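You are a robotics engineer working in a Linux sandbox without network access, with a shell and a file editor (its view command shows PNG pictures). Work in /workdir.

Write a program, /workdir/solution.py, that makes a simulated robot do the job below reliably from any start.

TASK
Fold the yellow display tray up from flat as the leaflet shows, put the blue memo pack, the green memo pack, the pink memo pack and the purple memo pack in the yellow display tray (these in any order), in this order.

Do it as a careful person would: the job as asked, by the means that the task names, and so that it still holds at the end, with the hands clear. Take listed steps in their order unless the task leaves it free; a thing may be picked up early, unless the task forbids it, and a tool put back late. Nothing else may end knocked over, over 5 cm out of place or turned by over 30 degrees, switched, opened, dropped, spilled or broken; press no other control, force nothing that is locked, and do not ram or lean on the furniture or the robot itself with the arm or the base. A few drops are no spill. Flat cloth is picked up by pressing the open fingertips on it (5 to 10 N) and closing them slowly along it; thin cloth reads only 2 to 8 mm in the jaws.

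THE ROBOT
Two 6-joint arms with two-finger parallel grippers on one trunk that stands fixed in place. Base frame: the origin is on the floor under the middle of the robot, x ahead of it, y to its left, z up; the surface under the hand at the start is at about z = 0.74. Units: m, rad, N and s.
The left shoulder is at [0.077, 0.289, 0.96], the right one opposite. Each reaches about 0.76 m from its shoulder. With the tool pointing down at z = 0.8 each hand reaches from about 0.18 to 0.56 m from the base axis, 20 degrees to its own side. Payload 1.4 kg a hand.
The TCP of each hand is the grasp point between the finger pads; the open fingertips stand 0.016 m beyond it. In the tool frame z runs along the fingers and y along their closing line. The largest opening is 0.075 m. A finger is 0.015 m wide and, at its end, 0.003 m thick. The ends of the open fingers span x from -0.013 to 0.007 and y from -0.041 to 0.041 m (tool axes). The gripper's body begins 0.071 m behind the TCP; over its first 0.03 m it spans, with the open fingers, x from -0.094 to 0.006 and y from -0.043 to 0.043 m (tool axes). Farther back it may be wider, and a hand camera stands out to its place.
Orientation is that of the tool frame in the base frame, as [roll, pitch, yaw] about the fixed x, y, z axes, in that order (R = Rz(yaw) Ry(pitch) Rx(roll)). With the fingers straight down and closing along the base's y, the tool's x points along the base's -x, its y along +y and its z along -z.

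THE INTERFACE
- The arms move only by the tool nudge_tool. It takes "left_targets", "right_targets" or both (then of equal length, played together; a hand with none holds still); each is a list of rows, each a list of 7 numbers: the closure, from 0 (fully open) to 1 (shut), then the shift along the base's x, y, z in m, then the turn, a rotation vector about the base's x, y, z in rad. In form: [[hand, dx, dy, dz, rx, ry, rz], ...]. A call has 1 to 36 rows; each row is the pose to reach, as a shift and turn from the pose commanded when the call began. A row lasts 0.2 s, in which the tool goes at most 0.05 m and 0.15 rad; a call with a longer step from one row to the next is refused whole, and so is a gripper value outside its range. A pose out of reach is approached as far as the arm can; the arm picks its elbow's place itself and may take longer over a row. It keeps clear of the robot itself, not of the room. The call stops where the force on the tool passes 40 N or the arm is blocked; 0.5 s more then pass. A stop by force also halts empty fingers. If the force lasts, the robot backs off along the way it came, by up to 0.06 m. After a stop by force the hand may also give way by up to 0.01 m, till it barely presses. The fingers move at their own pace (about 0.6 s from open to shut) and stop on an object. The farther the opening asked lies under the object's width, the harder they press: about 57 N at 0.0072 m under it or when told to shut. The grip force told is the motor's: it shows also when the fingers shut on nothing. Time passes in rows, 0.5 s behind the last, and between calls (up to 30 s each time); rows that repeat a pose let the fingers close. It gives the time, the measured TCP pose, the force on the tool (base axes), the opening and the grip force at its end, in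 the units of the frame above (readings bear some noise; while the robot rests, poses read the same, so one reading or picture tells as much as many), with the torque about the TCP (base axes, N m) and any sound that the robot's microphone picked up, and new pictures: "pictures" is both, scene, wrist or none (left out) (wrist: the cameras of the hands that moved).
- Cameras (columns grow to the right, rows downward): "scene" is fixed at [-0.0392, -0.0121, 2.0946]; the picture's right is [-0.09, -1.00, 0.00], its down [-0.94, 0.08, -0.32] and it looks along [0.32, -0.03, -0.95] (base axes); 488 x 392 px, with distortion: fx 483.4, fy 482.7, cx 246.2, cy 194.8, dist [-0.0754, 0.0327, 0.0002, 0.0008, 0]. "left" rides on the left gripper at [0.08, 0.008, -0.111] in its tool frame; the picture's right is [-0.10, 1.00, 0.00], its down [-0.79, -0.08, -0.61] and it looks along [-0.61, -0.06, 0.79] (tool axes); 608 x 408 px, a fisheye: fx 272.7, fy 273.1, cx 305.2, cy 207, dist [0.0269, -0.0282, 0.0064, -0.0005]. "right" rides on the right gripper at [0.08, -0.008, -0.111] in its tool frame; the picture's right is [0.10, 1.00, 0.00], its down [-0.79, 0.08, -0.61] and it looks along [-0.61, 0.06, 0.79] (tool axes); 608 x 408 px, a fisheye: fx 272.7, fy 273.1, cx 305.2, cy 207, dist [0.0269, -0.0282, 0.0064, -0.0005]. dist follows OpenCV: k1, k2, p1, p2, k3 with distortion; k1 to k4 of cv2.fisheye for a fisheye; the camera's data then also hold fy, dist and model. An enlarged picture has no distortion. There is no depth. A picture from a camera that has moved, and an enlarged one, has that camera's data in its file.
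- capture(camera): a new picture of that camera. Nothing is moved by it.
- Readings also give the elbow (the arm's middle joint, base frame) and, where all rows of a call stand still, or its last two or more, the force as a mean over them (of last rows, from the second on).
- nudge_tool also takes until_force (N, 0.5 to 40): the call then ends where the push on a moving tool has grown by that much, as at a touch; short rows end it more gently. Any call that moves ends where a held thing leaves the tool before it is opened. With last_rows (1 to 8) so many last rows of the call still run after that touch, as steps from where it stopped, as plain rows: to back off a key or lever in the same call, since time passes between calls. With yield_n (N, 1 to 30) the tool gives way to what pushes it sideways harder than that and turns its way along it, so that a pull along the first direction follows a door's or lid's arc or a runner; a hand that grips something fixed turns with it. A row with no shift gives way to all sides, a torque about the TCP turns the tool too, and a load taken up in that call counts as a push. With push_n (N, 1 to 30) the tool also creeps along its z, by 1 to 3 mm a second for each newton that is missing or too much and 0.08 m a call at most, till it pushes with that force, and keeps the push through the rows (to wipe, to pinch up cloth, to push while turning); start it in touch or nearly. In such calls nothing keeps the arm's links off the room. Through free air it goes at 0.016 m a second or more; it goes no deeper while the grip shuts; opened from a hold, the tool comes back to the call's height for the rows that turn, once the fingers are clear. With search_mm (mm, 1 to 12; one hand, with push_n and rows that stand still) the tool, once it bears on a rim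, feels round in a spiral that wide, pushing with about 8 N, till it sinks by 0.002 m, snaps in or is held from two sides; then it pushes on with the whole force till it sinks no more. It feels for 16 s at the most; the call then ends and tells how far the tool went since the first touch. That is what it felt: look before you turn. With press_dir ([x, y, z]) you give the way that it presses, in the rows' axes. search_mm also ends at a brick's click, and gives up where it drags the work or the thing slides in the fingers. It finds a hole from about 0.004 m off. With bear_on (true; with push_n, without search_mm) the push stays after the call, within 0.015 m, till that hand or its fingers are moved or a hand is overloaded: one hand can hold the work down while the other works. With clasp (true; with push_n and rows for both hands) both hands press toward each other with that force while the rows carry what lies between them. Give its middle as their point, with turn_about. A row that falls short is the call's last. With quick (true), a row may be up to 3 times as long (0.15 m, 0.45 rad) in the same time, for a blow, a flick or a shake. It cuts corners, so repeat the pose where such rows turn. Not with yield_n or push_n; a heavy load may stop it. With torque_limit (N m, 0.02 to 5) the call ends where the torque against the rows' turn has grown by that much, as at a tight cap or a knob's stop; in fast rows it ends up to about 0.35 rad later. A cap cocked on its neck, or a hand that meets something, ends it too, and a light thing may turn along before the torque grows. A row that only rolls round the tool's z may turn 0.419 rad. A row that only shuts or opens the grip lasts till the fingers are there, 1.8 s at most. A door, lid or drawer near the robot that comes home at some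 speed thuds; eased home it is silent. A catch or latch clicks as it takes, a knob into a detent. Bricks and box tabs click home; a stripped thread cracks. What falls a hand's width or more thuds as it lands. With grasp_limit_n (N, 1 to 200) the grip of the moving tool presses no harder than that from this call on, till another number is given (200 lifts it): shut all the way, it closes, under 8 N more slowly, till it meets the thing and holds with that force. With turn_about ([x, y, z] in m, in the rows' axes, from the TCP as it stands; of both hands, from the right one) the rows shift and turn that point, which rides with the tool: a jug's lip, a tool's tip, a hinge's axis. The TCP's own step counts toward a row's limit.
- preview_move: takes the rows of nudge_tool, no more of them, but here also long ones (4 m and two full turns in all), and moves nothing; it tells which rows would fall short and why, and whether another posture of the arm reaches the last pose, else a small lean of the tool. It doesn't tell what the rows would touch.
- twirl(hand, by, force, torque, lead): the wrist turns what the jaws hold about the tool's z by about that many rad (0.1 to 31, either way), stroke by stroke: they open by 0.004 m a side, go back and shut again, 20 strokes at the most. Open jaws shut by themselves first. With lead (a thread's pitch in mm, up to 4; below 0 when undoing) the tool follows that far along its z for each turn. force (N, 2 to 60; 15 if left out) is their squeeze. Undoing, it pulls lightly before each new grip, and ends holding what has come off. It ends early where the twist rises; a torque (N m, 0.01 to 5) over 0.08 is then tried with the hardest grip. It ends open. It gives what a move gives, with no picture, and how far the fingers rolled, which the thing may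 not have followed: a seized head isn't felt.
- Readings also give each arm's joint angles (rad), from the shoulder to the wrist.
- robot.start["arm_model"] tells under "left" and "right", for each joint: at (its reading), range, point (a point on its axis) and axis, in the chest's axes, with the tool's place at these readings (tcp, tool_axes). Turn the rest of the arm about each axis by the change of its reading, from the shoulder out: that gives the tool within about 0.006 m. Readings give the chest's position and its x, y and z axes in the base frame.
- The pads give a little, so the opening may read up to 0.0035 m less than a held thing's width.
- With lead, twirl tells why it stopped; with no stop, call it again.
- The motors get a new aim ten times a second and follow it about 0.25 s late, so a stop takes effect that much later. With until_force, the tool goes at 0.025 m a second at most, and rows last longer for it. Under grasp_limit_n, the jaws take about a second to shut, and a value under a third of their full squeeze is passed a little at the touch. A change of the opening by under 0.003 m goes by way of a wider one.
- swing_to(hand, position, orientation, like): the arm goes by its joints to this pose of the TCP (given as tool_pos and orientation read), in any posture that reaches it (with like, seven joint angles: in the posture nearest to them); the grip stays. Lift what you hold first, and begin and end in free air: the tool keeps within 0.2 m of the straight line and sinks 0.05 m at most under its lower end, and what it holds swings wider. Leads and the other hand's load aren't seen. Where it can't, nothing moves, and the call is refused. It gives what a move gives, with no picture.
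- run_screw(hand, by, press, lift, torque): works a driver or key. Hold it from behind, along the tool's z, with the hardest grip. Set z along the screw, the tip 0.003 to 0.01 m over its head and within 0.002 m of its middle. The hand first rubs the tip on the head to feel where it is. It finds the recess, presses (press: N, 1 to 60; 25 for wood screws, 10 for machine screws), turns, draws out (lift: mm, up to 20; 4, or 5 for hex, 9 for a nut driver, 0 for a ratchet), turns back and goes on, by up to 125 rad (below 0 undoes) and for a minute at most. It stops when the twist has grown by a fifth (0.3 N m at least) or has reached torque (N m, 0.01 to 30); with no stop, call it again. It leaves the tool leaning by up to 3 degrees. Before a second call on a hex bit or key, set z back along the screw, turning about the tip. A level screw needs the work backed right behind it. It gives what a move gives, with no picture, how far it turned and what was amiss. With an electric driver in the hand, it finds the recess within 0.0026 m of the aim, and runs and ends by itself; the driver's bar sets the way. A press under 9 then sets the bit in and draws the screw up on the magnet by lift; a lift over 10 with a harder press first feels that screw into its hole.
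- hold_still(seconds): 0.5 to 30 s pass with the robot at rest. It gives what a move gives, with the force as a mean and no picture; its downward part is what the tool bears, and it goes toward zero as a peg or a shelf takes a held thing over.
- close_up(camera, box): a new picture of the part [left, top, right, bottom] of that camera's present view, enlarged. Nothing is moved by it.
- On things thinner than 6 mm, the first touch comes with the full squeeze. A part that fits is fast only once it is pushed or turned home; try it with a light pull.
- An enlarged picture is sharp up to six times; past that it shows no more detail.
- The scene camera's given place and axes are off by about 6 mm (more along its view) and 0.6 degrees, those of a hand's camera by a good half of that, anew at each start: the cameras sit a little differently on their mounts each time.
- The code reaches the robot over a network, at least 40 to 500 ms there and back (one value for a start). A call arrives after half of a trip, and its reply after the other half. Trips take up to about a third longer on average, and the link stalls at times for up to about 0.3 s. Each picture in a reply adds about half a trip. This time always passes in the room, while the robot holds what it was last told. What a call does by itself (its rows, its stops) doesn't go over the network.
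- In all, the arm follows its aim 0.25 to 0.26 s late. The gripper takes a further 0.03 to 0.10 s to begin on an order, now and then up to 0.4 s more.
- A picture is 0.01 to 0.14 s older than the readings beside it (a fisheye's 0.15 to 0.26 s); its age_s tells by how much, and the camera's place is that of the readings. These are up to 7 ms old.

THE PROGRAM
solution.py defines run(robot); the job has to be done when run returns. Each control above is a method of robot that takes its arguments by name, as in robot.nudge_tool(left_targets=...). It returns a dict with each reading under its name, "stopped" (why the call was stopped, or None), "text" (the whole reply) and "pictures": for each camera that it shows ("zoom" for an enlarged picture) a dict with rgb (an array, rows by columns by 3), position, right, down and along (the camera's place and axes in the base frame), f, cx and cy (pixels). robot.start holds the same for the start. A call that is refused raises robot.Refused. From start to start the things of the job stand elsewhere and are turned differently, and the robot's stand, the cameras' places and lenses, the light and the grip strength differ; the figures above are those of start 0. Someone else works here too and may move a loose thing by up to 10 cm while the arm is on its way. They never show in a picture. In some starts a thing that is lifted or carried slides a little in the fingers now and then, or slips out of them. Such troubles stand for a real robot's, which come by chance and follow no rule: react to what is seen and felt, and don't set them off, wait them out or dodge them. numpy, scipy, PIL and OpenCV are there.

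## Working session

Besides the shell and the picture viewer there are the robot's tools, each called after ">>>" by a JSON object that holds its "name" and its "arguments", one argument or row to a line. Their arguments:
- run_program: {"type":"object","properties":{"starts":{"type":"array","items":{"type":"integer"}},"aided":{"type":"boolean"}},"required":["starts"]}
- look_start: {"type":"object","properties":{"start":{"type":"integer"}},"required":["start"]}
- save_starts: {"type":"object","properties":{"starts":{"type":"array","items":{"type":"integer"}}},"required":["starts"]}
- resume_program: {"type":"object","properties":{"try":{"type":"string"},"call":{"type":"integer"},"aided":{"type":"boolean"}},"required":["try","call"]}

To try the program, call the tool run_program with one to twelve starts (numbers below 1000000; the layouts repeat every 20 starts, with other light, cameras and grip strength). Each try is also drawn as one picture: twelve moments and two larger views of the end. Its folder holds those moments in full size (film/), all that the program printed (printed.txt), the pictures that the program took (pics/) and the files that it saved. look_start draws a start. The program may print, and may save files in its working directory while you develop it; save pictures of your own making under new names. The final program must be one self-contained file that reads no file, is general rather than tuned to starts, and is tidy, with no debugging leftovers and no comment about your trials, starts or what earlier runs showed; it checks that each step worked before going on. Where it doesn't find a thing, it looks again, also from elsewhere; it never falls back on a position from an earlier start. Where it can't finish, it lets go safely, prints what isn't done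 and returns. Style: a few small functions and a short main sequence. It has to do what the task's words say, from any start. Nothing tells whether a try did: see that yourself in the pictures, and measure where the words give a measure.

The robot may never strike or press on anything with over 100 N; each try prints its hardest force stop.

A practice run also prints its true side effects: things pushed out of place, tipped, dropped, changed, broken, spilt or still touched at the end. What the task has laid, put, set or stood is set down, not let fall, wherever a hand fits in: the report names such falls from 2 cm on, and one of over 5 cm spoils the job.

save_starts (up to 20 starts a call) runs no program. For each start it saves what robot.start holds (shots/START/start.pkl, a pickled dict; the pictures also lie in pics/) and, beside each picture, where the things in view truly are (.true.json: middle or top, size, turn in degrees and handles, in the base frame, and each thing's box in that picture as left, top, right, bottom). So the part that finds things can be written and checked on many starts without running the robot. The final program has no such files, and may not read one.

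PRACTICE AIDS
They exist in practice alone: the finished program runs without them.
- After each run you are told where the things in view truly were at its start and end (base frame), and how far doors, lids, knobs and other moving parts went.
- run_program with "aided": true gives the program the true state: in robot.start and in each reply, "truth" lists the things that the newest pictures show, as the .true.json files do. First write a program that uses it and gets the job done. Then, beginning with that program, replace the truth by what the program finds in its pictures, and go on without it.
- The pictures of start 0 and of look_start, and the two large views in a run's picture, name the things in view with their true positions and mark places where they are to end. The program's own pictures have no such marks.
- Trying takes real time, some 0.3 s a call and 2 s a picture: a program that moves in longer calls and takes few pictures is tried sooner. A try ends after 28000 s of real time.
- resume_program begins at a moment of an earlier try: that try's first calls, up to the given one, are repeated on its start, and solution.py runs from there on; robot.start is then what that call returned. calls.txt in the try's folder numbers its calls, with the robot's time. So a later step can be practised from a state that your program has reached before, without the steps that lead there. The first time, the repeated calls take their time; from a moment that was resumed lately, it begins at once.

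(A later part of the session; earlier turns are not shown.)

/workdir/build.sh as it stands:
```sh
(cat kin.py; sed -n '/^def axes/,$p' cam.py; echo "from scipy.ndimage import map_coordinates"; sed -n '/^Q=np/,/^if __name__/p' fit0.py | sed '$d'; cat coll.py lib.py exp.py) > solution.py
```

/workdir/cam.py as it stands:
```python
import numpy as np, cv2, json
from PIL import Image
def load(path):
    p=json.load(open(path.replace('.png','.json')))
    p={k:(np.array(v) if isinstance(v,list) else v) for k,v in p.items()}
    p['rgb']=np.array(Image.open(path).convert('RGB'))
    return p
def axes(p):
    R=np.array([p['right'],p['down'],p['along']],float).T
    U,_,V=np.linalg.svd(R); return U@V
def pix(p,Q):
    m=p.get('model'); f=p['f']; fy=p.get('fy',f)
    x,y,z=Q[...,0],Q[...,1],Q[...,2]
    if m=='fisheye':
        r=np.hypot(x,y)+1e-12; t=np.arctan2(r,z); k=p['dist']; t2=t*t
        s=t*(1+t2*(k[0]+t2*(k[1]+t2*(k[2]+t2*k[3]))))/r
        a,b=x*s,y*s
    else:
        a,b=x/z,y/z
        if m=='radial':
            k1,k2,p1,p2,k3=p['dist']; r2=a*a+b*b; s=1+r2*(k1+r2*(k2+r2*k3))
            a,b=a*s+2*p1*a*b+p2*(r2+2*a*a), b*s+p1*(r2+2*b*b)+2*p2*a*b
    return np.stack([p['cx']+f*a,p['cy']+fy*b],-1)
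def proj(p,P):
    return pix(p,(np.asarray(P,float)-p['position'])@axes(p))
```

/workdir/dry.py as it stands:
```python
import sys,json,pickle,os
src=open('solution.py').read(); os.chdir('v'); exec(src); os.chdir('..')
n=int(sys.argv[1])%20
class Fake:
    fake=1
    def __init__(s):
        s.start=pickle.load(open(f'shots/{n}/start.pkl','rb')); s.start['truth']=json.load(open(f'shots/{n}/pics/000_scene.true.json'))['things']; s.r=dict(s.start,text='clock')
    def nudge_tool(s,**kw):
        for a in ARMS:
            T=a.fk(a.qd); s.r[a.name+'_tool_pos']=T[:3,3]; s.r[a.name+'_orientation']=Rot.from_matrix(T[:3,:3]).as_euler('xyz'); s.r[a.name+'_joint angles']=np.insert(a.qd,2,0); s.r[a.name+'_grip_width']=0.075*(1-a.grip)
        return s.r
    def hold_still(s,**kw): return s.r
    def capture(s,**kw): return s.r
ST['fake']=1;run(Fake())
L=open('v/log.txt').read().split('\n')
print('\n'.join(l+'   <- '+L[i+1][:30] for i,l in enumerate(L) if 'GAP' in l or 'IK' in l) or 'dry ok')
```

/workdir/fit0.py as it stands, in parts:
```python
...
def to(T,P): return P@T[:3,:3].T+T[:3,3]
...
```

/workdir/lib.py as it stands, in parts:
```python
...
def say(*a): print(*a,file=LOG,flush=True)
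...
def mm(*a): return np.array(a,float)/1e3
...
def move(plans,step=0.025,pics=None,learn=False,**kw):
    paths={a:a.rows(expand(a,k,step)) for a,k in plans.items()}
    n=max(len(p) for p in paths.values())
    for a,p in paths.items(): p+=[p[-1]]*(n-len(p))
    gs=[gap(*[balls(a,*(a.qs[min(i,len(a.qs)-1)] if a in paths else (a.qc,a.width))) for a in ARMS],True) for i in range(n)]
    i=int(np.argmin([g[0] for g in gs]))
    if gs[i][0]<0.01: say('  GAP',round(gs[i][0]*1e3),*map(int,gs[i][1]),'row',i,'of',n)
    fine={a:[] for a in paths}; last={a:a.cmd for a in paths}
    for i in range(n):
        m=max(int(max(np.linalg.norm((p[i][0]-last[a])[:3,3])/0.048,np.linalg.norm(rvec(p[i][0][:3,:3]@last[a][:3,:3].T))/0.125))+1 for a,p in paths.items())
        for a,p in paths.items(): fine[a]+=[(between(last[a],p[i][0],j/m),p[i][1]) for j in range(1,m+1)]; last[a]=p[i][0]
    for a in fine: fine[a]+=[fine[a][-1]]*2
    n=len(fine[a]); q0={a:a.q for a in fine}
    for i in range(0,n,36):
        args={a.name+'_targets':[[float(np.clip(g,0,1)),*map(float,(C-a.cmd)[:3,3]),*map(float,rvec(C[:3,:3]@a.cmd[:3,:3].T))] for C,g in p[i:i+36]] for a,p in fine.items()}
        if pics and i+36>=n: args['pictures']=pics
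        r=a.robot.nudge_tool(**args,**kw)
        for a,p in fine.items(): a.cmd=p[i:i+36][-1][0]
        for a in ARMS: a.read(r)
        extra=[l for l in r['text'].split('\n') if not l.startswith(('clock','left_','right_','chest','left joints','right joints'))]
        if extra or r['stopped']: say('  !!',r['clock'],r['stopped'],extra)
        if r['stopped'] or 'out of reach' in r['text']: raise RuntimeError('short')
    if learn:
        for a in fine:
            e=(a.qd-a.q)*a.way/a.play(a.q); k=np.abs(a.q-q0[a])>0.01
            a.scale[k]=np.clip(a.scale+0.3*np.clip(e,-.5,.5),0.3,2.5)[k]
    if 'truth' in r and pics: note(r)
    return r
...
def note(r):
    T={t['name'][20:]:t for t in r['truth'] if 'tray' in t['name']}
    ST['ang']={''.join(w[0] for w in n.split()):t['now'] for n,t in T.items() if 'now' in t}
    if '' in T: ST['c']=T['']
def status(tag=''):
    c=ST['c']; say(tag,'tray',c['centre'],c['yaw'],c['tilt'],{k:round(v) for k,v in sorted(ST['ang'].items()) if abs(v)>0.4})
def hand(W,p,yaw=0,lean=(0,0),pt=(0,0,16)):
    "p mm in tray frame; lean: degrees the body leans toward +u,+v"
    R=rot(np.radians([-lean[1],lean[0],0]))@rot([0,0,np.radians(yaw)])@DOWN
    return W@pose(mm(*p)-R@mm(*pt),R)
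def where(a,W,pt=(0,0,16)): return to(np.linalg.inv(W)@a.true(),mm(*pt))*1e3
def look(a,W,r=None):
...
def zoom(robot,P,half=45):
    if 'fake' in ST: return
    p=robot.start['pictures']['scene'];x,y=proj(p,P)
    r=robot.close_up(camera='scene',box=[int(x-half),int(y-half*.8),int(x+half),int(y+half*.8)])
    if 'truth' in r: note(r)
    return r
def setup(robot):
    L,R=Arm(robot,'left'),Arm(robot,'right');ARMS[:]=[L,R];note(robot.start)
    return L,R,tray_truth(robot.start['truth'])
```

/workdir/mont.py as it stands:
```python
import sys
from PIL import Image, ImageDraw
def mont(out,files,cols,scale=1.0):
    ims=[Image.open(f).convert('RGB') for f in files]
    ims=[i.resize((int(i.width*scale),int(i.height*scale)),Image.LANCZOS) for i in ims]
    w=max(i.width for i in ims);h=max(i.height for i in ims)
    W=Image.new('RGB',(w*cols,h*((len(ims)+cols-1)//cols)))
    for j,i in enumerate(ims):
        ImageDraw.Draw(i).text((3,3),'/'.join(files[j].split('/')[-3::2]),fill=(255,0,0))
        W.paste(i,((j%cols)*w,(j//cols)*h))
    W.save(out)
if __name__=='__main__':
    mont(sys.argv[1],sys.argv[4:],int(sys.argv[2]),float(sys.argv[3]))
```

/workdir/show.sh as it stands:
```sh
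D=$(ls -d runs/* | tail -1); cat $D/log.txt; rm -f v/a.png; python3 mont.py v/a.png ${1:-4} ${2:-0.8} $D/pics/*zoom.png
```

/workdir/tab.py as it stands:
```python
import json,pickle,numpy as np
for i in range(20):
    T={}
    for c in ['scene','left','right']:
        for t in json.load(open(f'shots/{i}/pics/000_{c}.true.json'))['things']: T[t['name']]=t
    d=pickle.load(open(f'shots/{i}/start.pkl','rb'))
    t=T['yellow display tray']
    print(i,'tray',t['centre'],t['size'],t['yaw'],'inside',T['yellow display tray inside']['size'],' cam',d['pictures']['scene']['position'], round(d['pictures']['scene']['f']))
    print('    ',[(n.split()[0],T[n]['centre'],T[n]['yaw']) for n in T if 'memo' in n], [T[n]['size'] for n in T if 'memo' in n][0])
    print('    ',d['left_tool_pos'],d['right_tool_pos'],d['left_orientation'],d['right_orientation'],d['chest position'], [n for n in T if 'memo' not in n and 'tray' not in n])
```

```bash
cd /workdir && python3 tab.py; nproc; python3 -c "import mujoco" ; pip list 2>/dev/null | head -50
```

```text
0 tray [0.369, -0.019, 0.741] [0.236, 0.198, 0.003] -70.0 inside [0.192, 0.171]  cam [-0.0392 -0.0121  2.0946] 483
     [('blue', [0.377, 0.279, 0.754], 156.0), ('green', [0.497, 0.324, 0.754], -128.0), ('pink', [0.265, -0.342, 0.754], 105.0), ('purple', [0.366, -0.422, 0.754], -167.0)] [0.056, 0.085, 0.027]
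     [0.3219, 0.0997, 0.9506] [0.3587, -0.165, 0.9506] [-3.133, 0.018, 3.133] [-3.134, 0.002, -3.133] [-0.0001, 0.0001, 0.9599] []
1 tray [0.358, -0.041, 0.741] [0.236, 0.198, 0.003] -86.0 inside [0.192, 0.171]  cam [-0.0277 -0.7134  1.9344] 471
     [('blue', [0.297, 0.305, 0.754], 113.0), ('green', [0.547, 0.327, 0.754], 66.0), ('pink', [0.316, -0.339, 0.754], 38.0), ('purple', [0.487, -0.34, 0.754], -24.0)] [0.056, 0.085, 0.027]
     [0.3273, 0.0864, 0.95] [0.2548, -0.4752, 1.0063] [3.136, 0.023, 3.131] [-3.136, 0.014, 3.124] [0.0001, -0.0, 0.96] []
2 tray [0.411, -0.002, 0.741] [0.236, 0.198, 0.003] -99.0 inside [0.192, 0.171]  cam [ 0.2156 -0.9204  1.6454] 483
     [('blue', [0.431, 0.383, 0.754], 82.0), ('green', [0.429, 0.301, 0.754], -98.0), ('pink', [0.424, -0.312, 0.754], -162.0), ('purple', [0.709, -0.197, 0.754], -114.0)] [0.056, 0.085, 0.027]
     [0.3094, 0.1334, 0.9504] [0.3584, -0.1636, 0.9503] [3.133, 0.023, 3.128] [3.121, 0.004, -3.129] [0.0, 0.0001, 0.96] []
3 tray [0.361, -0.109, 0.741] [0.236, 0.198, 0.003] -77.0 inside [0.192, 0.171]  cam [0.1515 0.0057 1.8734] 370
     [('blue', [0.441, 0.338, 0.754], 69.0), ('green', [0.562, 0.212, 0.754], -101.0), ('pink', [0.33, -0.443, 0.754], 32.0), ('purple', [0.624, -0.407, 0.754], 26.0)] [0.056, 0.085, 0.027]
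     [0.3638, 0.4659, 0.9539] [0.3393, -0.1989, 0.9509] [3.116, 0.014, -3.124] [3.117, 0.005, -3.135] [-0.0, -0.0, 0.96] []
4 tray [0.376, -0.073, 0.741] [0.236, 0.198, 0.003] -107.0 inside [0.192, 0.171]  cam [ 0.1029 -0.3413  1.7519] 395
     [('blue', [0.28, 0.207, 0.754], -105.0), ('green', [0.465, 0.228, 0.754], -39.0), ('pink', [0.328, -0.466, 0.754], -138.0), ('purple', [0.49, -0.456, 0.754], 49.0)] [0.056, 0.085, 0.027]
     [0.2743, 0.015, 0.9524] [0.3368, -0.2519, 0.9751] [-3.136, 0.021, 3.128] [3.137, 0.018, -3.135] [-0.0, 0.0, 0.9601] []
5 tray [0.338, -0.1, 0.741] [0.236, 0.198, 0.003] 80.0 inside [0.192, 0.171]  cam [ 0.1011 -0.7617  1.4753] 438
     [('blue', [0.252, 0.253, 0.754], -101.0), ('green', [0.432, 0.32, 0.754], -21.0), ('pink', [0.258, -0.434, 0.754], -56.0), ('purple', [0.451, -0.444, 0.754], 73.0)] [0.056, 0.085, 0.027]
     [0.2651, 0.0536, 0.9545] [0.3064, -0.2532, 1.025] [-3.112, 0.002, 3.126] [3.135, 0.016, -3.133] [-0.0001, 0.0002, 0.96] []
6 tray [0.412, -0.182, 0.741] [0.236, 0.198, 0.003] 113.0 inside [0.192, 0.171]  cam [ 0.1458 -0.8241  1.4511] 417
     [('blue', [0.422, 0.198, 0.754], 139.0), ('green', [0.627, 0.207, 0.754], -144.0), ('pink', [0.508, -0.473, 0.754], 4.0), ('purple', [0.695, -0.434, 0.754], 37.0)] [0.056, 0.085, 0.027]
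     [0.2958, 0.3969, 0.9492] [0.3116, -0.2437, 0.9503] [3.133, -0.038, -3.128] [3.137, 0.007, -3.133] [-0.0001, -0.0001, 0.9601] []
7 tray [0.352, 0.023, 0.741] [0.236, 0.198, 0.003] -86.0 inside [0.192, 0.171]  cam [ 0.0787 -0.6944  1.413 ] 464
     [('blue', [0.238, 0.399, 0.754], -57.0), ('green', [0.457, 0.378, 0.754], 33.0), ('pink', [0.393, -0.23, 0.754], -83.0), ('purple', [0.536, -0.302, 0.754], -16.0)] [0.056, 0.085, 0.027]
     [0.3589, 0.1667, 0.9501] [0.3231, -0.0861, 0.9504] [3.14, 0.014, 3.128] [3.135, 0.016, -3.122] [-0.0, 0.0, 0.9599] []
8 tray [0.364, 0.115, 0.741] [0.236, 0.198, 0.003] 105.0 inside [0.192, 0.171]  cam [-0.0762 -0.6033  1.9207] 470
     [('blue', [0.366, 0.439, 0.754], 48.0), ('green', [0.598, 0.379, 0.754], 149.0), ('pink', [0.27, -0.272, 0.754], -128.0), ('purple', [0.635, -0.264, 0.754], -159.0)] [0.056, 0.085, 0.027]
     [0.3196, 0.2357, 1.0176] [0.3153, -0.088, 0.9528] [3.141, 0.009, 3.135] [3.127, -0.021, -3.126] [-0.0002, -0.0002, 0.9601] []
9 tray [0.328, 0.114, 0.741] [0.236, 0.198, 0.003] -104.0 inside [0.192, 0.171]  cam [ 0.1367 -0.081   1.806 ] 436
     [('blue', [0.384, 0.397, 0.754], 33.0), ('green', [0.584, 0.329, 0.754], -97.0), ('pink', [0.272, -0.269, 0.754], 38.0), ('purple', [0.489, -0.351, 0.754], -175.0)] [0.056, 0.085, 0.027]
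     [0.3385, 0.2053, 0.9494] [0.3153, -0.1046, 0.9497] [-3.14, 0.009, 3.13] [3.119, 0.004, -3.128] [0.0002, -0.0, 0.96] []
10 tray [0.407, -0.028, 0.741] [0.236, 0.198, 0.003] -75.0 inside [0.192, 0.171]  cam [ 0.0717 -0.708   1.3332] 460
     [('blue', [0.265, 0.334, 0.754], 126.0), ('green', [0.515, 0.284, 0.754], 143.0), ('pink', [0.274, -0.313, 0.754], -170.0), ('purple', [0.532, -0.32, 0.754], -156.0)] [0.056, 0.085, 0.027]
     [0.2613, 0.0859, 0.9896] [0.3104, -0.1154, 0.9505] [-3.14, 0.017, 3.124] [3.12, -0.002, -3.126] [0.0002, -0.0, 0.96] []
11 tray [0.387, 0.013, 0.741] [0.236, 0.198, 0.003] -63.0 inside [0.192, 0.171]  cam [ 0.145  -0.174   1.7939] 390
     [('blue', [0.356, 0.348, 0.754], 82.0), ('green', [0.521, 0.359, 0.754], -152.0), ('pink', [0.29, -0.354, 0.754], -46.0), ('purple', [0.443, -0.425, 0.754], -104.0)] [0.056, 0.085, 0.027]
     [0.3064, 0.1399, 0.982] [0.3591, -0.1626, 0.9508] [3.135, 0.022, 3.129] [3.119, 0.008, -3.133] [-0.0, 0.0, 0.9601] []
12 tray [0.377, -0.125, 0.741] [0.236, 0.198, 0.003] 91.0 inside [0.192, 0.171]  cam [0.0864 0.0909 1.8434] 343
     [('blue', [0.451, 0.154, 0.754], 177.0), ('green', [0.287, 0.349, 0.754], 168.0), ('pink', [0.269, -0.498, 0.754], -90.0), ('purple', [0.417, -0.501, 0.754], -149.0)] [0.056, 0.085, 0.027]
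     [0.2743, 0.0178, 0.9544] [0.2895, -0.2696, 0.9504] [-3.134, 0.024, 3.124] [3.129, 0.016, -3.135] [0.0, 0.0, 0.9599] []
13 tray [0.34, -0.095, 0.741] [0.236, 0.198, 0.003] -93.0 inside [0.192, 0.171]  cam [ 0.0489 -0.0556  1.7754] 472
     [('blue', [0.216, 0.253, 0.754], -63.0), ('green', [0.412, 0.216, 0.754], 27.0), ('pink', [0.252, -0.363, 0.754], 63.0), ('purple', [0.506, -0.39, 0.754], 173.0)] [0.056, 0.085, 0.027]
     [0.2663, 0.0741, 1.0115] [0.3032, -0.2534, 1.0236] [-3.142, 0.021, 3.13] [3.129, 0.007, -3.135] [0.0, 0.0001, 0.9601] []
14 tray [0.366, -0.047, 0.741] [0.236, 0.198, 0.003] -86.0 inside [0.192, 0.171]  cam [-0.403  -1.1442  2.0234] 483
     [('blue', [0.229, 0.263, 0.754], 170.0), ('green', [0.359, 0.269, 0.754], -1.0), ('pink', [0.38, -0.482, 0.754], -112.0), ('purple', [0.214, -0.38, 0.754], 129.0)] [0.056, 0.085, 0.027]
     [0.2706, 0.0485, 0.9501] [0.3223, -0.2263, 0.9492] [3.136, 0.019, 3.126] [3.119, 0.007, -3.133] [-0.0001, -0.0, 0.9601] []
15 tray [0.367, 0.12, 0.741] [0.236, 0.198, 0.003] -106.0 inside [0.192, 0.171]  cam [ 0.1134 -0.1076  1.7528] 445
     [('blue', [0.305, 0.437, 0.754], 66.0), ('green', [0.454, 0.394, 0.754], 63.0), ('pink', [0.251, -0.261, 0.754], 97.0), ('purple', [0.524, -0.211, 0.754], 27.0)] [0.056, 0.085, 0.027]
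     [0.3298, 0.2223, 0.9493] [0.2692, -0.031, 0.9884] [3.14, 0.018, 3.133] [3.117, 0.0, -3.124] [-0.0001, -0.0002, 0.9602] []
16 tray [0.447, 0.046, 0.741] [0.236, 0.198, 0.003] -110.0 inside [0.192, 0.171]  cam [ 0.0094 -0.7888  1.1343] 462
     [('blue', [0.389, 0.402, 0.754], 148.0), ('green', [0.572, 0.364, 0.754], 176.0), ('pink', [0.42, -0.288, 0.754], 175.0), ('purple', [0.597, -0.352, 0.754], 61.0)] [0.056, 0.085, 0.027]
     [0.3571, 0.168, 0.9508] [0.3149, -0.108, 0.9737] [-3.129, 0.007, 3.129] [3.129, 0.004, -3.128] [-0.0, -0.0, 0.9599] []
17 tray [0.307, -0.121, 0.741] [0.236, 0.198, 0.003] -109.0 inside [0.192, 0.171]  cam [-0.0462 -0.5463  2.0782] 483
     [('blue', [0.265, 0.215, 0.754], 46.0), ('green', [0.364, 0.192, 0.754], 175.0), ('pink', [0.236, -0.524, 0.754], 124.0), ('purple', [0.466, -0.488, 0.754], -78.0)] [0.056, 0.085, 0.027]
     [0.2687, -0.0273, 0.9541] [0.2175, -0.6138, 0.9514] [-3.117, -0.005, 3.122] [-3.124, 0.013, 3.126] [-0.0001, -0.0001, 0.96] []
18 tray [0.474, -0.104, 0.741] [0.236, 0.198, 0.003] -62.0 inside [0.192, 0.171]  cam [ 0.2267 -0.8586  1.3596] 409
     [('blue', [0.419, 0.277, 0.754], -22.0), ('green', [0.674, 0.278, 0.754], 83.0), ('pink', [0.432, -0.41, 0.754], -162.0), ('purple', [0.586, -0.464, 0.754], -151.0)] [0.056, 0.085, 0.027]
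     [0.2669, 0.0488, 0.9846] [0.2846, -0.1753, 0.9985] [-3.114, 0.005, 3.122] [3.12, 0.004, -3.136] [-0.0, -0.0, 0.9599] []
19 tray [0.382, -0.085, 0.741] [0.236, 0.198, 0.003] -86.0 inside [0.192, 0.171]  cam [-0.2597 -0.5233  1.9143] 483
     [('blue', [0.282, 0.224, 0.754], 19.0), ('green', [0.382, 0.372, 0.754], 137.0), ('pink', [0.294, -0.392, 0.754], -37.0), ('purple', [0.451, -0.398, 0.754], 109.0)] [0.056, 0.085, 0.027]
     [0.265, 0.0527, 0.9521] [0.2889, -0.1664, 0.9844] [-3.115, -0.002, 3.124] [3.119, 0.002, -3.13] [-0.0002, -0.0002, 0.9599] []
2
```

View /workdir/v/a.png

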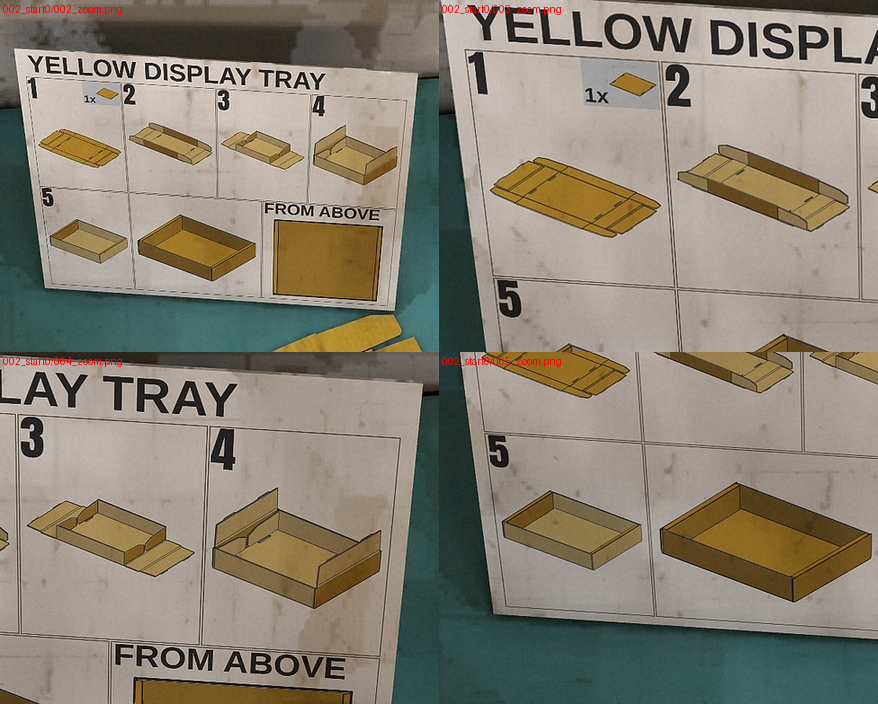

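View /workdir/v/b.png

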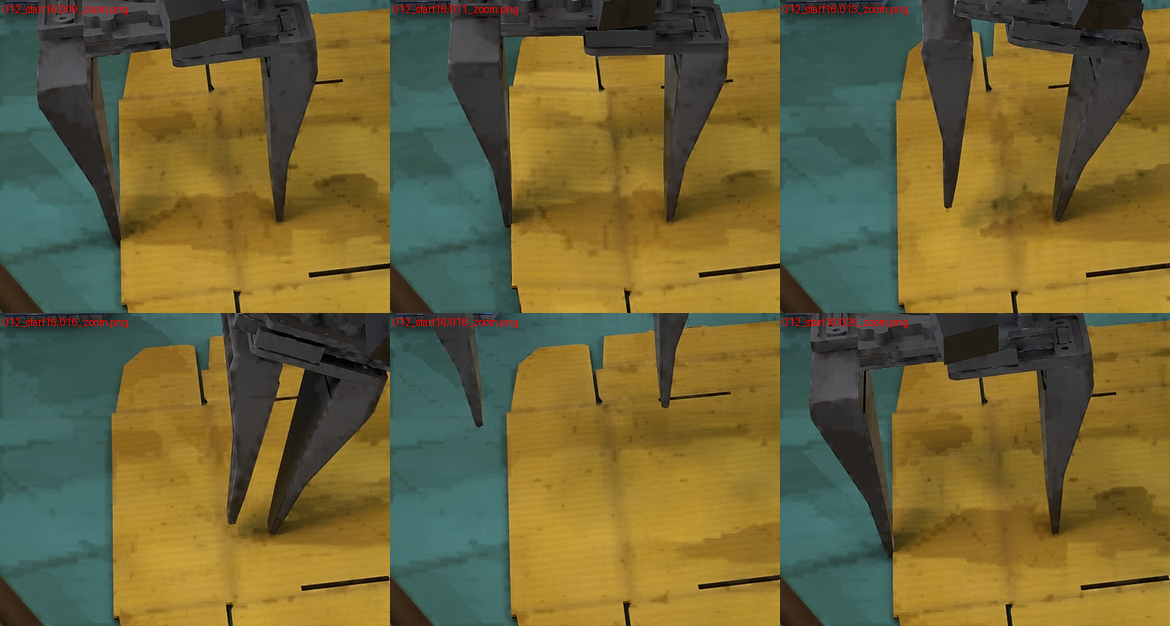

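```bash
cd /workdir && cat > exp.py <<'E'
def run(robot):
    L,R,W=setup(robot)
    def K(a,z=0,g=None,f=0,u=-123): 
        a=np.radians(a); return (hand(W,(u,-115.5-68*np.cos(a)-1.5*np.sin(a),1.5+68*np.sin(a)-1.5*np.cos(a)+z),90,(0,0)),g,(0,0,-f))
    def rep(t):
        w=R.width*500+1.5;say(t,where(R,W,(0,w,16)),where(R,W,(0,-w,16)),R.F,R.width,r['right_gripper_force']); 
        if 'truth' in r: note(r); status('nopic')
        z=zoom(robot,P,45);status(); return z
    P=to(W,mm(-122,-150,25)); g=1-45/75
    move({L:[hand(W,(-100,300,200))],R:[K(0,35,g)]},learn=True)
    look(R,W)
    move({R:[K(0,12)]},0.01,learn=True)
    look(R,W)
    r=move({R:[K(0,1),K(0,0,f=8)]},0.005);rep('down')
    R.grip=1
    r=move({R:[K(0,0,1,8)]*6},0.002,grasp_limit_n=20);rep('shut')
    for a0,a1 in((0,10),(10,25),(25,45)):
        r=move({R:[K(a,0,1,u=-122) for a in np.linspace(a0,a1,4)]},0.005);rep(a1)
    r=move({R:[K(45,0,0.2,u=-122)]*3},0.05,grasp_limit_n=200);rep('open')
    r=move({R:[K(45,60,0.2,u=-122)]},0.02);rep('up')
    r=robot.hold_still(seconds=10);rep('wait')
E
sh build.sh; python3 dry.py 16
```

```text
dry ok
```

>>> {"name": "run_program", "arguments": {
  "starts": [16],
  "aided": true
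}}

```text
start 16: the program ran to its end; ended at 32 s after 20 calls; force stops 0; side effects: none; picture: runs/013_start16/film.png
truly, at the start (base frame, m): yellow display tray middle [0.447, 0.046, 0.741], turned -110.0 degrees; blue memo pack middle [0.389, 0.402, 0.754], turned 148.0 degrees; yellow display tray inside top [0.451, 0.045, 0.743], turned -110.0 degrees; green memo pack middle [0.572, 0.364, 0.754], turned 176.0 degrees; pink memo pack middle [0.42, -0.288, 0.754], turned 175.0 degrees; purple memo pack middle [0.597, -0.352, 0.754], turned 61.0 degrees; yellow display tray left front ear middle [0.387, 0.238, 0.741], turned to 0.0 degrees (shut 90.0, open 0.0); yellow display tray front wall middle [0.331, 0.088, 0.741], turned to 0.0 degrees (shut 90.0, open 0.0); yellow display tray right front ear middle [0.278, -0.063, 0.741], turned to 0.0 degrees (shut 90.0, open 0.0); yellow display tray right inner wall middle [0.38, -0.139, 0.741], turned to 0.0 degrees (shut 90.0, open 0.0); yellow display tray right wall top middle [0.389, -0.113, 0.741], turned to 0.0 degrees (shut 90.0, open 0.0); yellow display tray right outer wall middle [0.398, -0.088, 0.741], turned to 0.0 degrees (shut 90.0, open 0.0); yellow display tray left outer wall middle [0.495, 0.181, 0.741], turned to 0.0 degrees (shut 90.0, open 0.0); yellow display tray left wall top middle [0.505, 0.206, 0.741], turned to 0.0 degrees (shut 90.0, open 0.0); yellow display tray left inner wall middle [0.514, 0.232, 0.741], turned to 0.0 degrees (shut 90.0, open 0.0); yellow display tray right back ear middle [0.507, -0.145, 0.741], turned to 0.0 degrees (shut 90.0, open 0.0)
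truly, at the end (base frame, m): yellow display tray middle [0.454, 0.055, 0.742], turned -110.0 degrees; blue memo pack middle [0.389, 0.402, 0.754], turned 148.0 degrees; yellow display tray inside top [0.457, 0.054, 0.743], turned -110.0 degrees; green memo pack middle [0.572, 0.364, 0.754], turned 176.0 degrees; pink memo pack middle [0.42, -0.288, 0.754], turned 175.0 degrees; purple memo pack middle [0.597, -0.352, 0.754], turned 61.0 degrees; yellow display tray right front ear middle [0.285, -0.055, 0.742], turned to 0.1 degrees (shut 90.0, open 0.0); yellow display tray right wall top middle [0.396, -0.105, 0.742], turned to -0.3 degrees (shut 90.0, open 0.0); yellow display tray right inner wall middle [0.387, -0.13, 0.742], turned to -0.1 degrees (shut 90.0, open 0.0); yellow display tray right outer wall middle [0.406, -0.079, 0.742], turned to 0.2 degrees (shut 90.0, open 0.0); yellow display tray front wall middle [0.338, 0.096, 0.742], turned to -0.2 degrees (shut 90.0, open 0.0); yellow display tray left front ear middle [0.393, 0.246, 0.742], turned to 0.5 degrees (shut 90.0, open 0.0); yellow display tray left inner wall middle [0.52, 0.24, 0.742], turned to 0.0 degrees (shut 90.0, open 0.0); yellow display tray left wall top middle [0.511, 0.215, 0.742], turned to 0.0 degrees (shut 90.0, open 0.0); yellow display tray right back ear middle [0.514, -0.137, 0.742], turned to 0.4 degrees (shut 90.0, open 0.0); yellow display tray left outer wall middle [0.502, 0.189, 0.742], turned to 0.3 degrees (shut 90.0, open 0.0)
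truly, parts that move: yellow display tray left front ear turns from 90 (shut) to 0 (open) degrees: 0 at the start, 0 to 0.5 on the way, 0.5 at the end; yellow display tray front wall turns from 90 (shut) to 0 (open) degrees: 0 at the start, -0.4 to 0 on the way, -0.2 at the end; yellow display tray right front ear turns from 90 (shut) to 0 (open) degrees: 0 at the start, -7.4 to 0.1 on the way, 0.1 at the end; yellow display tray right inner wall turns from 90 (shut) to 0 (open) degrees: 0 at the start, -0.1 to 0 on the way, -0.1 at the end; yellow display tray right wall top turns from 90 (shut) to 0 (open) degrees: 0 at the start, -0.3 to 0 on the way, -0.3 at the end; yellow display tray right outer wall turns from 90 (shut) to 0 (open) degrees: 0 at the start, 0 to 0.2 on the way, 0.2 at the end; yellow display tray left outer wall turns from 90 (shut) to 0 (open) degrees: 0 at the start, 0 to 0.3 on the way, 0.3 at the end; yellow display tray left wall top turns from 90 (shut) to 0 (open) degrees: 0 at the start, 0 to 0 on the way, 0 at the end
```

```bash
cd /workdir && sh show.sh 4 0.6
```

```text
  look right 192 0.1 sd 0.7 [-123.3 -183.6   35.4] -> [-125.4 -184.6   32.9]
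  look right 177 0.09 sd 0.6 [-124.3 -185.2   12.6] -> [-124.  -185.3   11.7]
down [-147.7 -184.8   -0.3] [ -99.7 -184.8   -0.6] [ 0.7  0.5 13. ] 0.045 0.1
nopic tray [0.447, 0.046, 0.741] -110.0 0 {}
 tray [0.447, 0.046, 0.741] -110.0 0 {}
shut [-145.1 -183.8    0. ] [-105.  -183.7   -0.2] [-2.7 -3.4 10.1] 0.0371 20.9
nopic tray [0.445, 0.047, 0.742] -110.0 0 {}
 tray [0.445, 0.047, 0.742] -110.0 0 {}
10 [-142.2 -184.    11.5] [-102.1 -184.1   11.3] [-0.1  0.3 -3. ] 0.0371 20.4
nopic tray [0.445, 0.047, 0.748] -110.0 2 {'rfe': -2}
 tray [0.445, 0.047, 0.748] -110.0 2 {'rfe': -2}
25 [-144.  -181.1   27.4] [-103.9 -181.2   27.1] [ 0.5 -0.4 -3.2] 0.0371 20.6
nopic tray [0.446, 0.049, 0.758] -111.0 4 {'rfe': -4}
 tray [0.446, 0.049, 0.758] -111.0 4 {'rfe': -4}
45 [-143.5 -168.3   48.1] [-103.4 -168.4   47.7] [ 0.6 -0.5 -3.2] 0.0371 20.5
nopic tray [0.451, 0.059, 0.772] -111.0 8 {'rfe': -7}
 tray [0.451, 0.059, 0.772] -111.0 8 {'rfe': -7}
open [-153.2 -163.5   50. ] [ -90.  -163.7   49.9] [ 0.3 -0.2 -2.6] 0.0602 0.2
nopic tray [0.454, 0.055, 0.742] -110.0 0 {'lfe': 0}
 tray [0.454, 0.055, 0.742] -110.0 0 {'lfe': 0}
up [-153.6 -165.8  110. ] [ -90.4 -165.6  110. ] [ 0.2 -0.6 -2.4] 0.0602 0.1
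nopic tray [0.454, 0.055, 0.742] -110.0 0 {'lfe': 0}
 tray [0.454, 0.055, 0.742] -110.0 0 {'lfe': 0}
wait [-153.6 -165.8  110. ] [ -90.4 -165.6  110. ] [ 0.2 -0.6 -2.4] 0.0602 0.1
nopic tray [0.454, 0.055, 0.742] -110.0 0 {'lfe': 0}
 tray [0.454, 0.055, 0.742] -110.0 0 {'lfe': 0}
```

View /workdir/v/a.png

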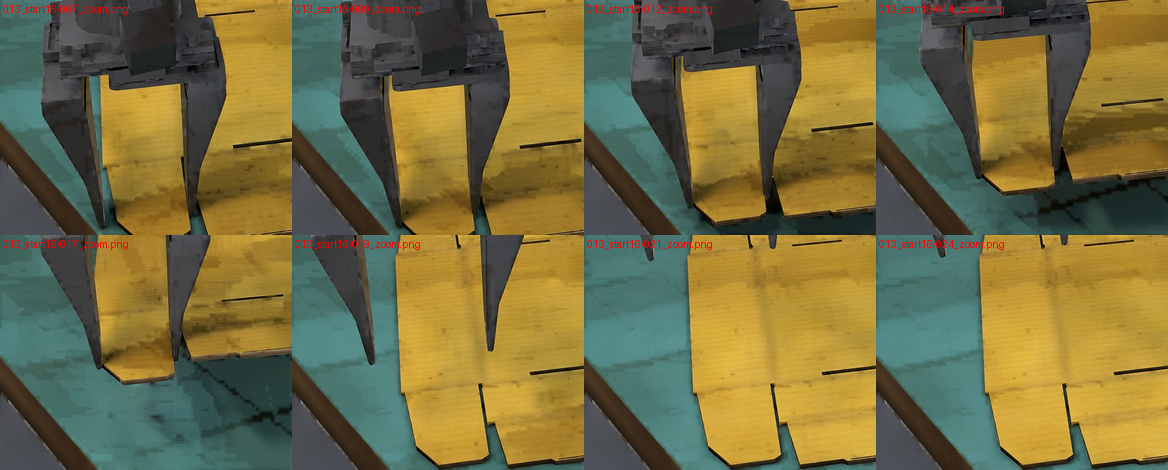

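```bash
cd /workdir && sed -i "s/if 'truth' in r and pics: note(r)/if 'truth' in r: note(r)/" lib.py && cat > exp.py <<'E'
def run(robot):
    L,R,W=setup(robot)
    def K(a,z=0,g=None,f=0,u=-123,rad=68): 
        a=np.radians(a); return (hand(W,(u,-115.5-rad*np.cos(a),rad*np.sin(a)+z),90,(0,0)),g,(0,0,-f))
    def rep(t,pic=0):
        say(t,where(R,W),R.F,R.width,r['right_gripper_force']); note(r);status()
        if pic: zoom(robot,P,55)
    P=to(W,mm(-122,-130,35)); g=1-45/75
    H=lambda z,f=0:(hand(W,(-30,40,z),-90,(0,20)),1,(0,0,-f))
    move({L:[H(60)],R:[K(0,35,g)]},learn=True)
    look(R,W);look(L,W)
    move({R:[K(0,12)],L:[H(12)]},0.01,learn=True)
    move({L:[H(3),H(3,14)]},0.005)
    look(R,W)
    r=move({R:[K(0,1),K(0,0,f=8)]},0.005);rep('down')
    R.grip=1
    r=move({R:[K(0,0,1,8)]*6},0.002,grasp_limit_n=20);rep('shut')
    a0=0;z=0
    for a1 in(45,70,95,125,150):
        for b0,b1 in((a0,(a0+a1)/2),((a0+a1)/2,a1)):
            r=move({R:[K(a,z,1,u=-122) for a in np.linspace(b0,b1,4)]},0.008);rep(b1,b1==a1)
        R.grip=0.3
        r=move({R:[K(a1,z,0.3,u=-122)]*4},0.05,grasp_limit_n=200);rep('open',1)
        r=robot.hold_still(seconds=10);rep('wait')
        a0=ST['ang']['rfe'];z=-6
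        r=move({R:[K(a,z,0.3,u=-122) for a in np.linspace(a1,a0,4)]},0.01);rep('back')
        R.grip=1
        r=move({R:[K(a0,z,1,u=-122)]*6},0.002,grasp_limit_n=15);rep('shut')
E
sh build.sh; python3 dry.py 16
```

```text
  GAP 1 37 28 row 9 of 10   <- 95 [-122.  -109.6   61.7] [-0.
  GAP 1 37 28 row 0 of 4   <- open [-122.  -109.6   61.7] [-
  GAP 1 37 28 row 0 of 13   <- back [-122.  -183.5   -6. ] [-
  GAP -17 37 28 row 12 of 13   <- 125 [-122.   -76.5   49.7] [-0
  GAP -17 37 28 row 0 of 4   <- open [-122.   -76.5   49.7] [-
  GAP -17 37 28 row 0 of 16   <- back [-122.  -183.5   -6. ] [-
  GAP -17 37 28 row 8 of 13   <- 150 [-122.   -56.6   28. ] [-0
  GAP -19 16 8 row 0 of 4   <- open [-122.   -56.6   28. ] [-
  GAP -26 37 28 row 1 of 19   <- back [-122.  -183.5   -6. ] [-
```

```bash
cd /workdir && sed -i "s/(-30,40,z),-90,(0,20)/(-30,75,z),-90,(0,20)/" exp.py; sh build.sh; python3 dry.py 16
```

```text
  GAP -2 16 9 row 12 of 13   <- 150 [-122.   -56.6   28. ] [-0
  GAP -19 16 9 row 0 of 4   <- open [-122.   -56.6   28. ] [-
  GAP -19 16 9 row 0 of 19   <- back [-122.  -183.5   -6. ] [-
```

>>> {"name": "run_program", "arguments": {
  "starts": [16],
  "aided": true
}}

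```text
start 16: the program crashed; ended at 22 s after 12 calls; force stops 1, the hardest at 40 N; side effects: none; picture: runs/014_start16/film.png
truly, at the start (base frame, m): yellow display tray middle [0.447, 0.046, 0.741], turned -110.0 degrees; blue memo pack middle [0.389, 0.402, 0.754], turned 148.0 degrees; yellow display tray inside top [0.451, 0.045, 0.743], turned -110.0 degrees; green memo pack middle [0.572, 0.364, 0.754], turned 176.0 degrees; pink memo pack middle [0.42, -0.288, 0.754], turned 175.0 degrees; purple memo pack middle [0.597, -0.352, 0.754], turned 61.0 degrees; yellow display tray left front ear middle [0.387, 0.238, 0.741], turned to 0.0 degrees (shut 90.0, open 0.0); yellow display tray front wall middle [0.331, 0.088, 0.741], turned to 0.0 degrees (shut 90.0, open 0.0); yellow display tray right front ear middle [0.278, -0.063, 0.741], turned to 0.0 degrees (shut 90.0, open 0.0); yellow display tray right inner wall middle [0.38, -0.139, 0.741], turned to 0.0 degrees (shut 90.0, open 0.0); yellow display tray right wall top middle [0.389, -0.113, 0.741], turned to 0.0 degrees (shut 90.0, open 0.0); yellow display tray right outer wall middle [0.398, -0.088, 0.741], turned to 0.0 degrees (shut 90.0, open 0.0); yellow display tray left outer wall middle [0.495, 0.181, 0.741], turned to 0.0 degrees (shut 90.0, open 0.0); yellow display tray left wall top middle [0.505, 0.206, 0.741], turned to 0.0 degrees (shut 90.0, open 0.0); yellow display tray left inner wall middle [0.514, 0.232, 0.741], turned to 0.0 degrees (shut 90.0, open 0.0); yellow display tray right back ear middle [0.507, -0.145, 0.741], turned to 0.0 degrees (shut 90.0, open 0.0)
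truly, at the end (base frame, m): yellow display tray middle [0.445, 0.046, 0.741], turned -111.0 degrees; blue memo pack middle [0.389, 0.402, 0.754], turned 148.0 degrees; yellow display tray inside top [0.449, 0.045, 0.743], turned -111.0 degrees; green memo pack middle [0.572, 0.364, 0.754], turned 176.0 degrees; pink memo pack middle [0.42, -0.288, 0.754], turned 175.0 degrees; purple memo pack middle [0.597, -0.352, 0.754], turned 61.0 degrees; yellow display tray right front ear middle [0.275, -0.059, 0.751], turned to 11.7 degrees (shut 90.0, open 0.0); yellow display tray left outer wall middle [0.495, 0.18, 0.742], turned to 1.0 degrees (shut 90.0, open 0.0); yellow display tray left wall top middle [0.505, 0.205, 0.742], turned to -0.0 degrees (shut 90.0, open 0.0); yellow display tray left inner wall middle [0.514, 0.23, 0.743], turned to -0.0 degrees (shut 90.0, open 0.0); yellow display tray left front ear middle [0.388, 0.239, 0.743], turned to 1.0 degrees (shut 90.0, open 0.0); yellow display tray front wall middle [0.33, 0.09, 0.742], turned to 0.9 degrees (shut 90.0, open 0.0); yellow display tray right wall top middle [0.385, -0.113, 0.742], turned to -0.1 degrees (shut 90.0, open 0.0); yellow display tray right outer wall middle [0.395, -0.087, 0.742], turned to 0.1 degrees (shut 90.0, open 0.0); yellow display tray right inner wall middle [0.376, -0.138, 0.742], turned to -0.0 degrees (shut 90.0, open 0.0); yellow display tray left back ear middle [0.615, 0.153, 0.742], turned to 1.1 degrees (shut 90.0, open 0.0)
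truly, parts that move: yellow display tray left front ear turns from 90 (shut) to 0 (open) degrees: 0 at the start, 0 to 1.1 on the way, 1 at the end; yellow display tray front wall turns from 90 (shut) to 0 (open) degrees: 0 at the start, 0 to 2.5 on the way, 0.9 at the end; yellow display tray right front ear turns from 90 (shut) to 0 (open) degrees: 0 at the start, 0 to 33.9 on the way, 11.7 at the end; yellow display tray right inner wall turns from 90 (shut) to 0 (open) degrees: 0 at the start, 0 to 0 on the way, -0 at the end; yellow display tray right wall top turns from 90 (shut) to 0 (open) degrees: 0 at the start, -0.1 to 0 on the way, -0.1 at the end; yellow display tray right outer wall turns from 90 (shut) to 0 (open) degrees: 0 at the start, 0 to 0.1 on the way, 0.1 at the end; yellow display tray left outer wall turns from 90 (shut) to 0 (open) degrees: 0 at the start, 0 to 1.3 on the way, 1 at the end; yellow display tray left wall top turns from 90 (shut) to 0 (open) degrees: 0 at the start, 0 to 0 on the way, -0 at the end
Traceback (most recent call last):
  File "solution.py", line 246, in run
    r=move({R:[K(a1,z,0.3,u=-122)]*4},0.05,grasp_limit_n=200);rep('open',1)
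  File "solution.py", line 187, in move
    if r['stopped'] or 'out of reach' in r['text']: raise RuntimeError('short')
                                                    ^^^^^^^^^^^^^^^^^^^^^^^^^^^
RuntimeError: short
```

```bash
cd /workdir && sh show.sh 4 0.6
```

```text
  look right 190 0.1 sd 0.7 [-123.4 -183.5   34.7] -> [-125.3 -184.2   32.2]
  look left 193 0.09 sd 0.7 [-31.5  75.4  60.6] -> [-34.4  76.2  56.2]
  look right 175 0.08 sd 0.6 [-123.2 -185.9   10.9] -> [-123.1 -186.2   10.1]
down [-124.3 -183.     0.3] [ 2.  -0.4 12.6] 0.0448 0.0
 tray [0.447, 0.046, 0.741] -110.0 0 {}
shut [-124.6 -183.1    0.3] [-2.1 -2.5  8.3] 0.0374 16.7
 tray [0.445, 0.046, 0.741] -111.0 0 {}
22.5 [-123.1 -181.6   20.8] [ 0.6 -0.  -5.5] 0.0374 16.9
 tray [0.445, 0.046, 0.742] -111.0 0 {'fw': 2, 'rfe': 17}
45 [-123.1 -172.4   41.5] [-1.6 -3.1 -2.9] 0.0371 20.2
 tray [0.445, 0.046, 0.743] -111.0 1 {'fw': 1, 'lbe': 1, 'lfe': 1, 'low': 1, 'rfe': 34}
  !! 21.6 stopped in row 2 (left hand): the force on the tool passed its limit at 40 N (the readings are from after the stop); the commanded pose is now the measured one ['stops so far: 1, the hardest at 40 N', 'stopped in row 2 (left hand): the force on the tool passed its limit at 40 N (the readings are from after the stop); the commanded pose is now the measured one']
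```

View /workdir/v/a.png

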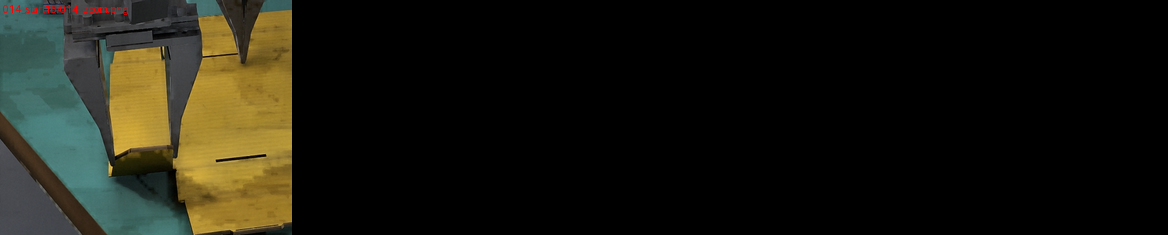

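```bash
cd /workdir && cut -c1-300 runs/014_start16/calls.txt; sed -i "s/say(t,where(R,W),R.F,/say(t,where(R,W),R.F,where(L,W),L.F,np.degrees(L.q),/" exp.py; sed -i 's/for a1 in(45,70,95,125,150)/for a1 in(45,75,105,135)/' exp.py; sh build.sh
```

```text
1 5.4 s nudge_tool
2 5.5 s capture
3 5.8 s capture
4 7.9 s nudge_tool
5 10.3 s nudge_tool
6 10.4 s capture
7 12.7 s nudge_tool
8 14.8 s nudge_tool
9 17.7 s nudge_tool
10 20.6 s nudge_tool
11 20.7 s close_up
12 21.6 s nudge_tool
```

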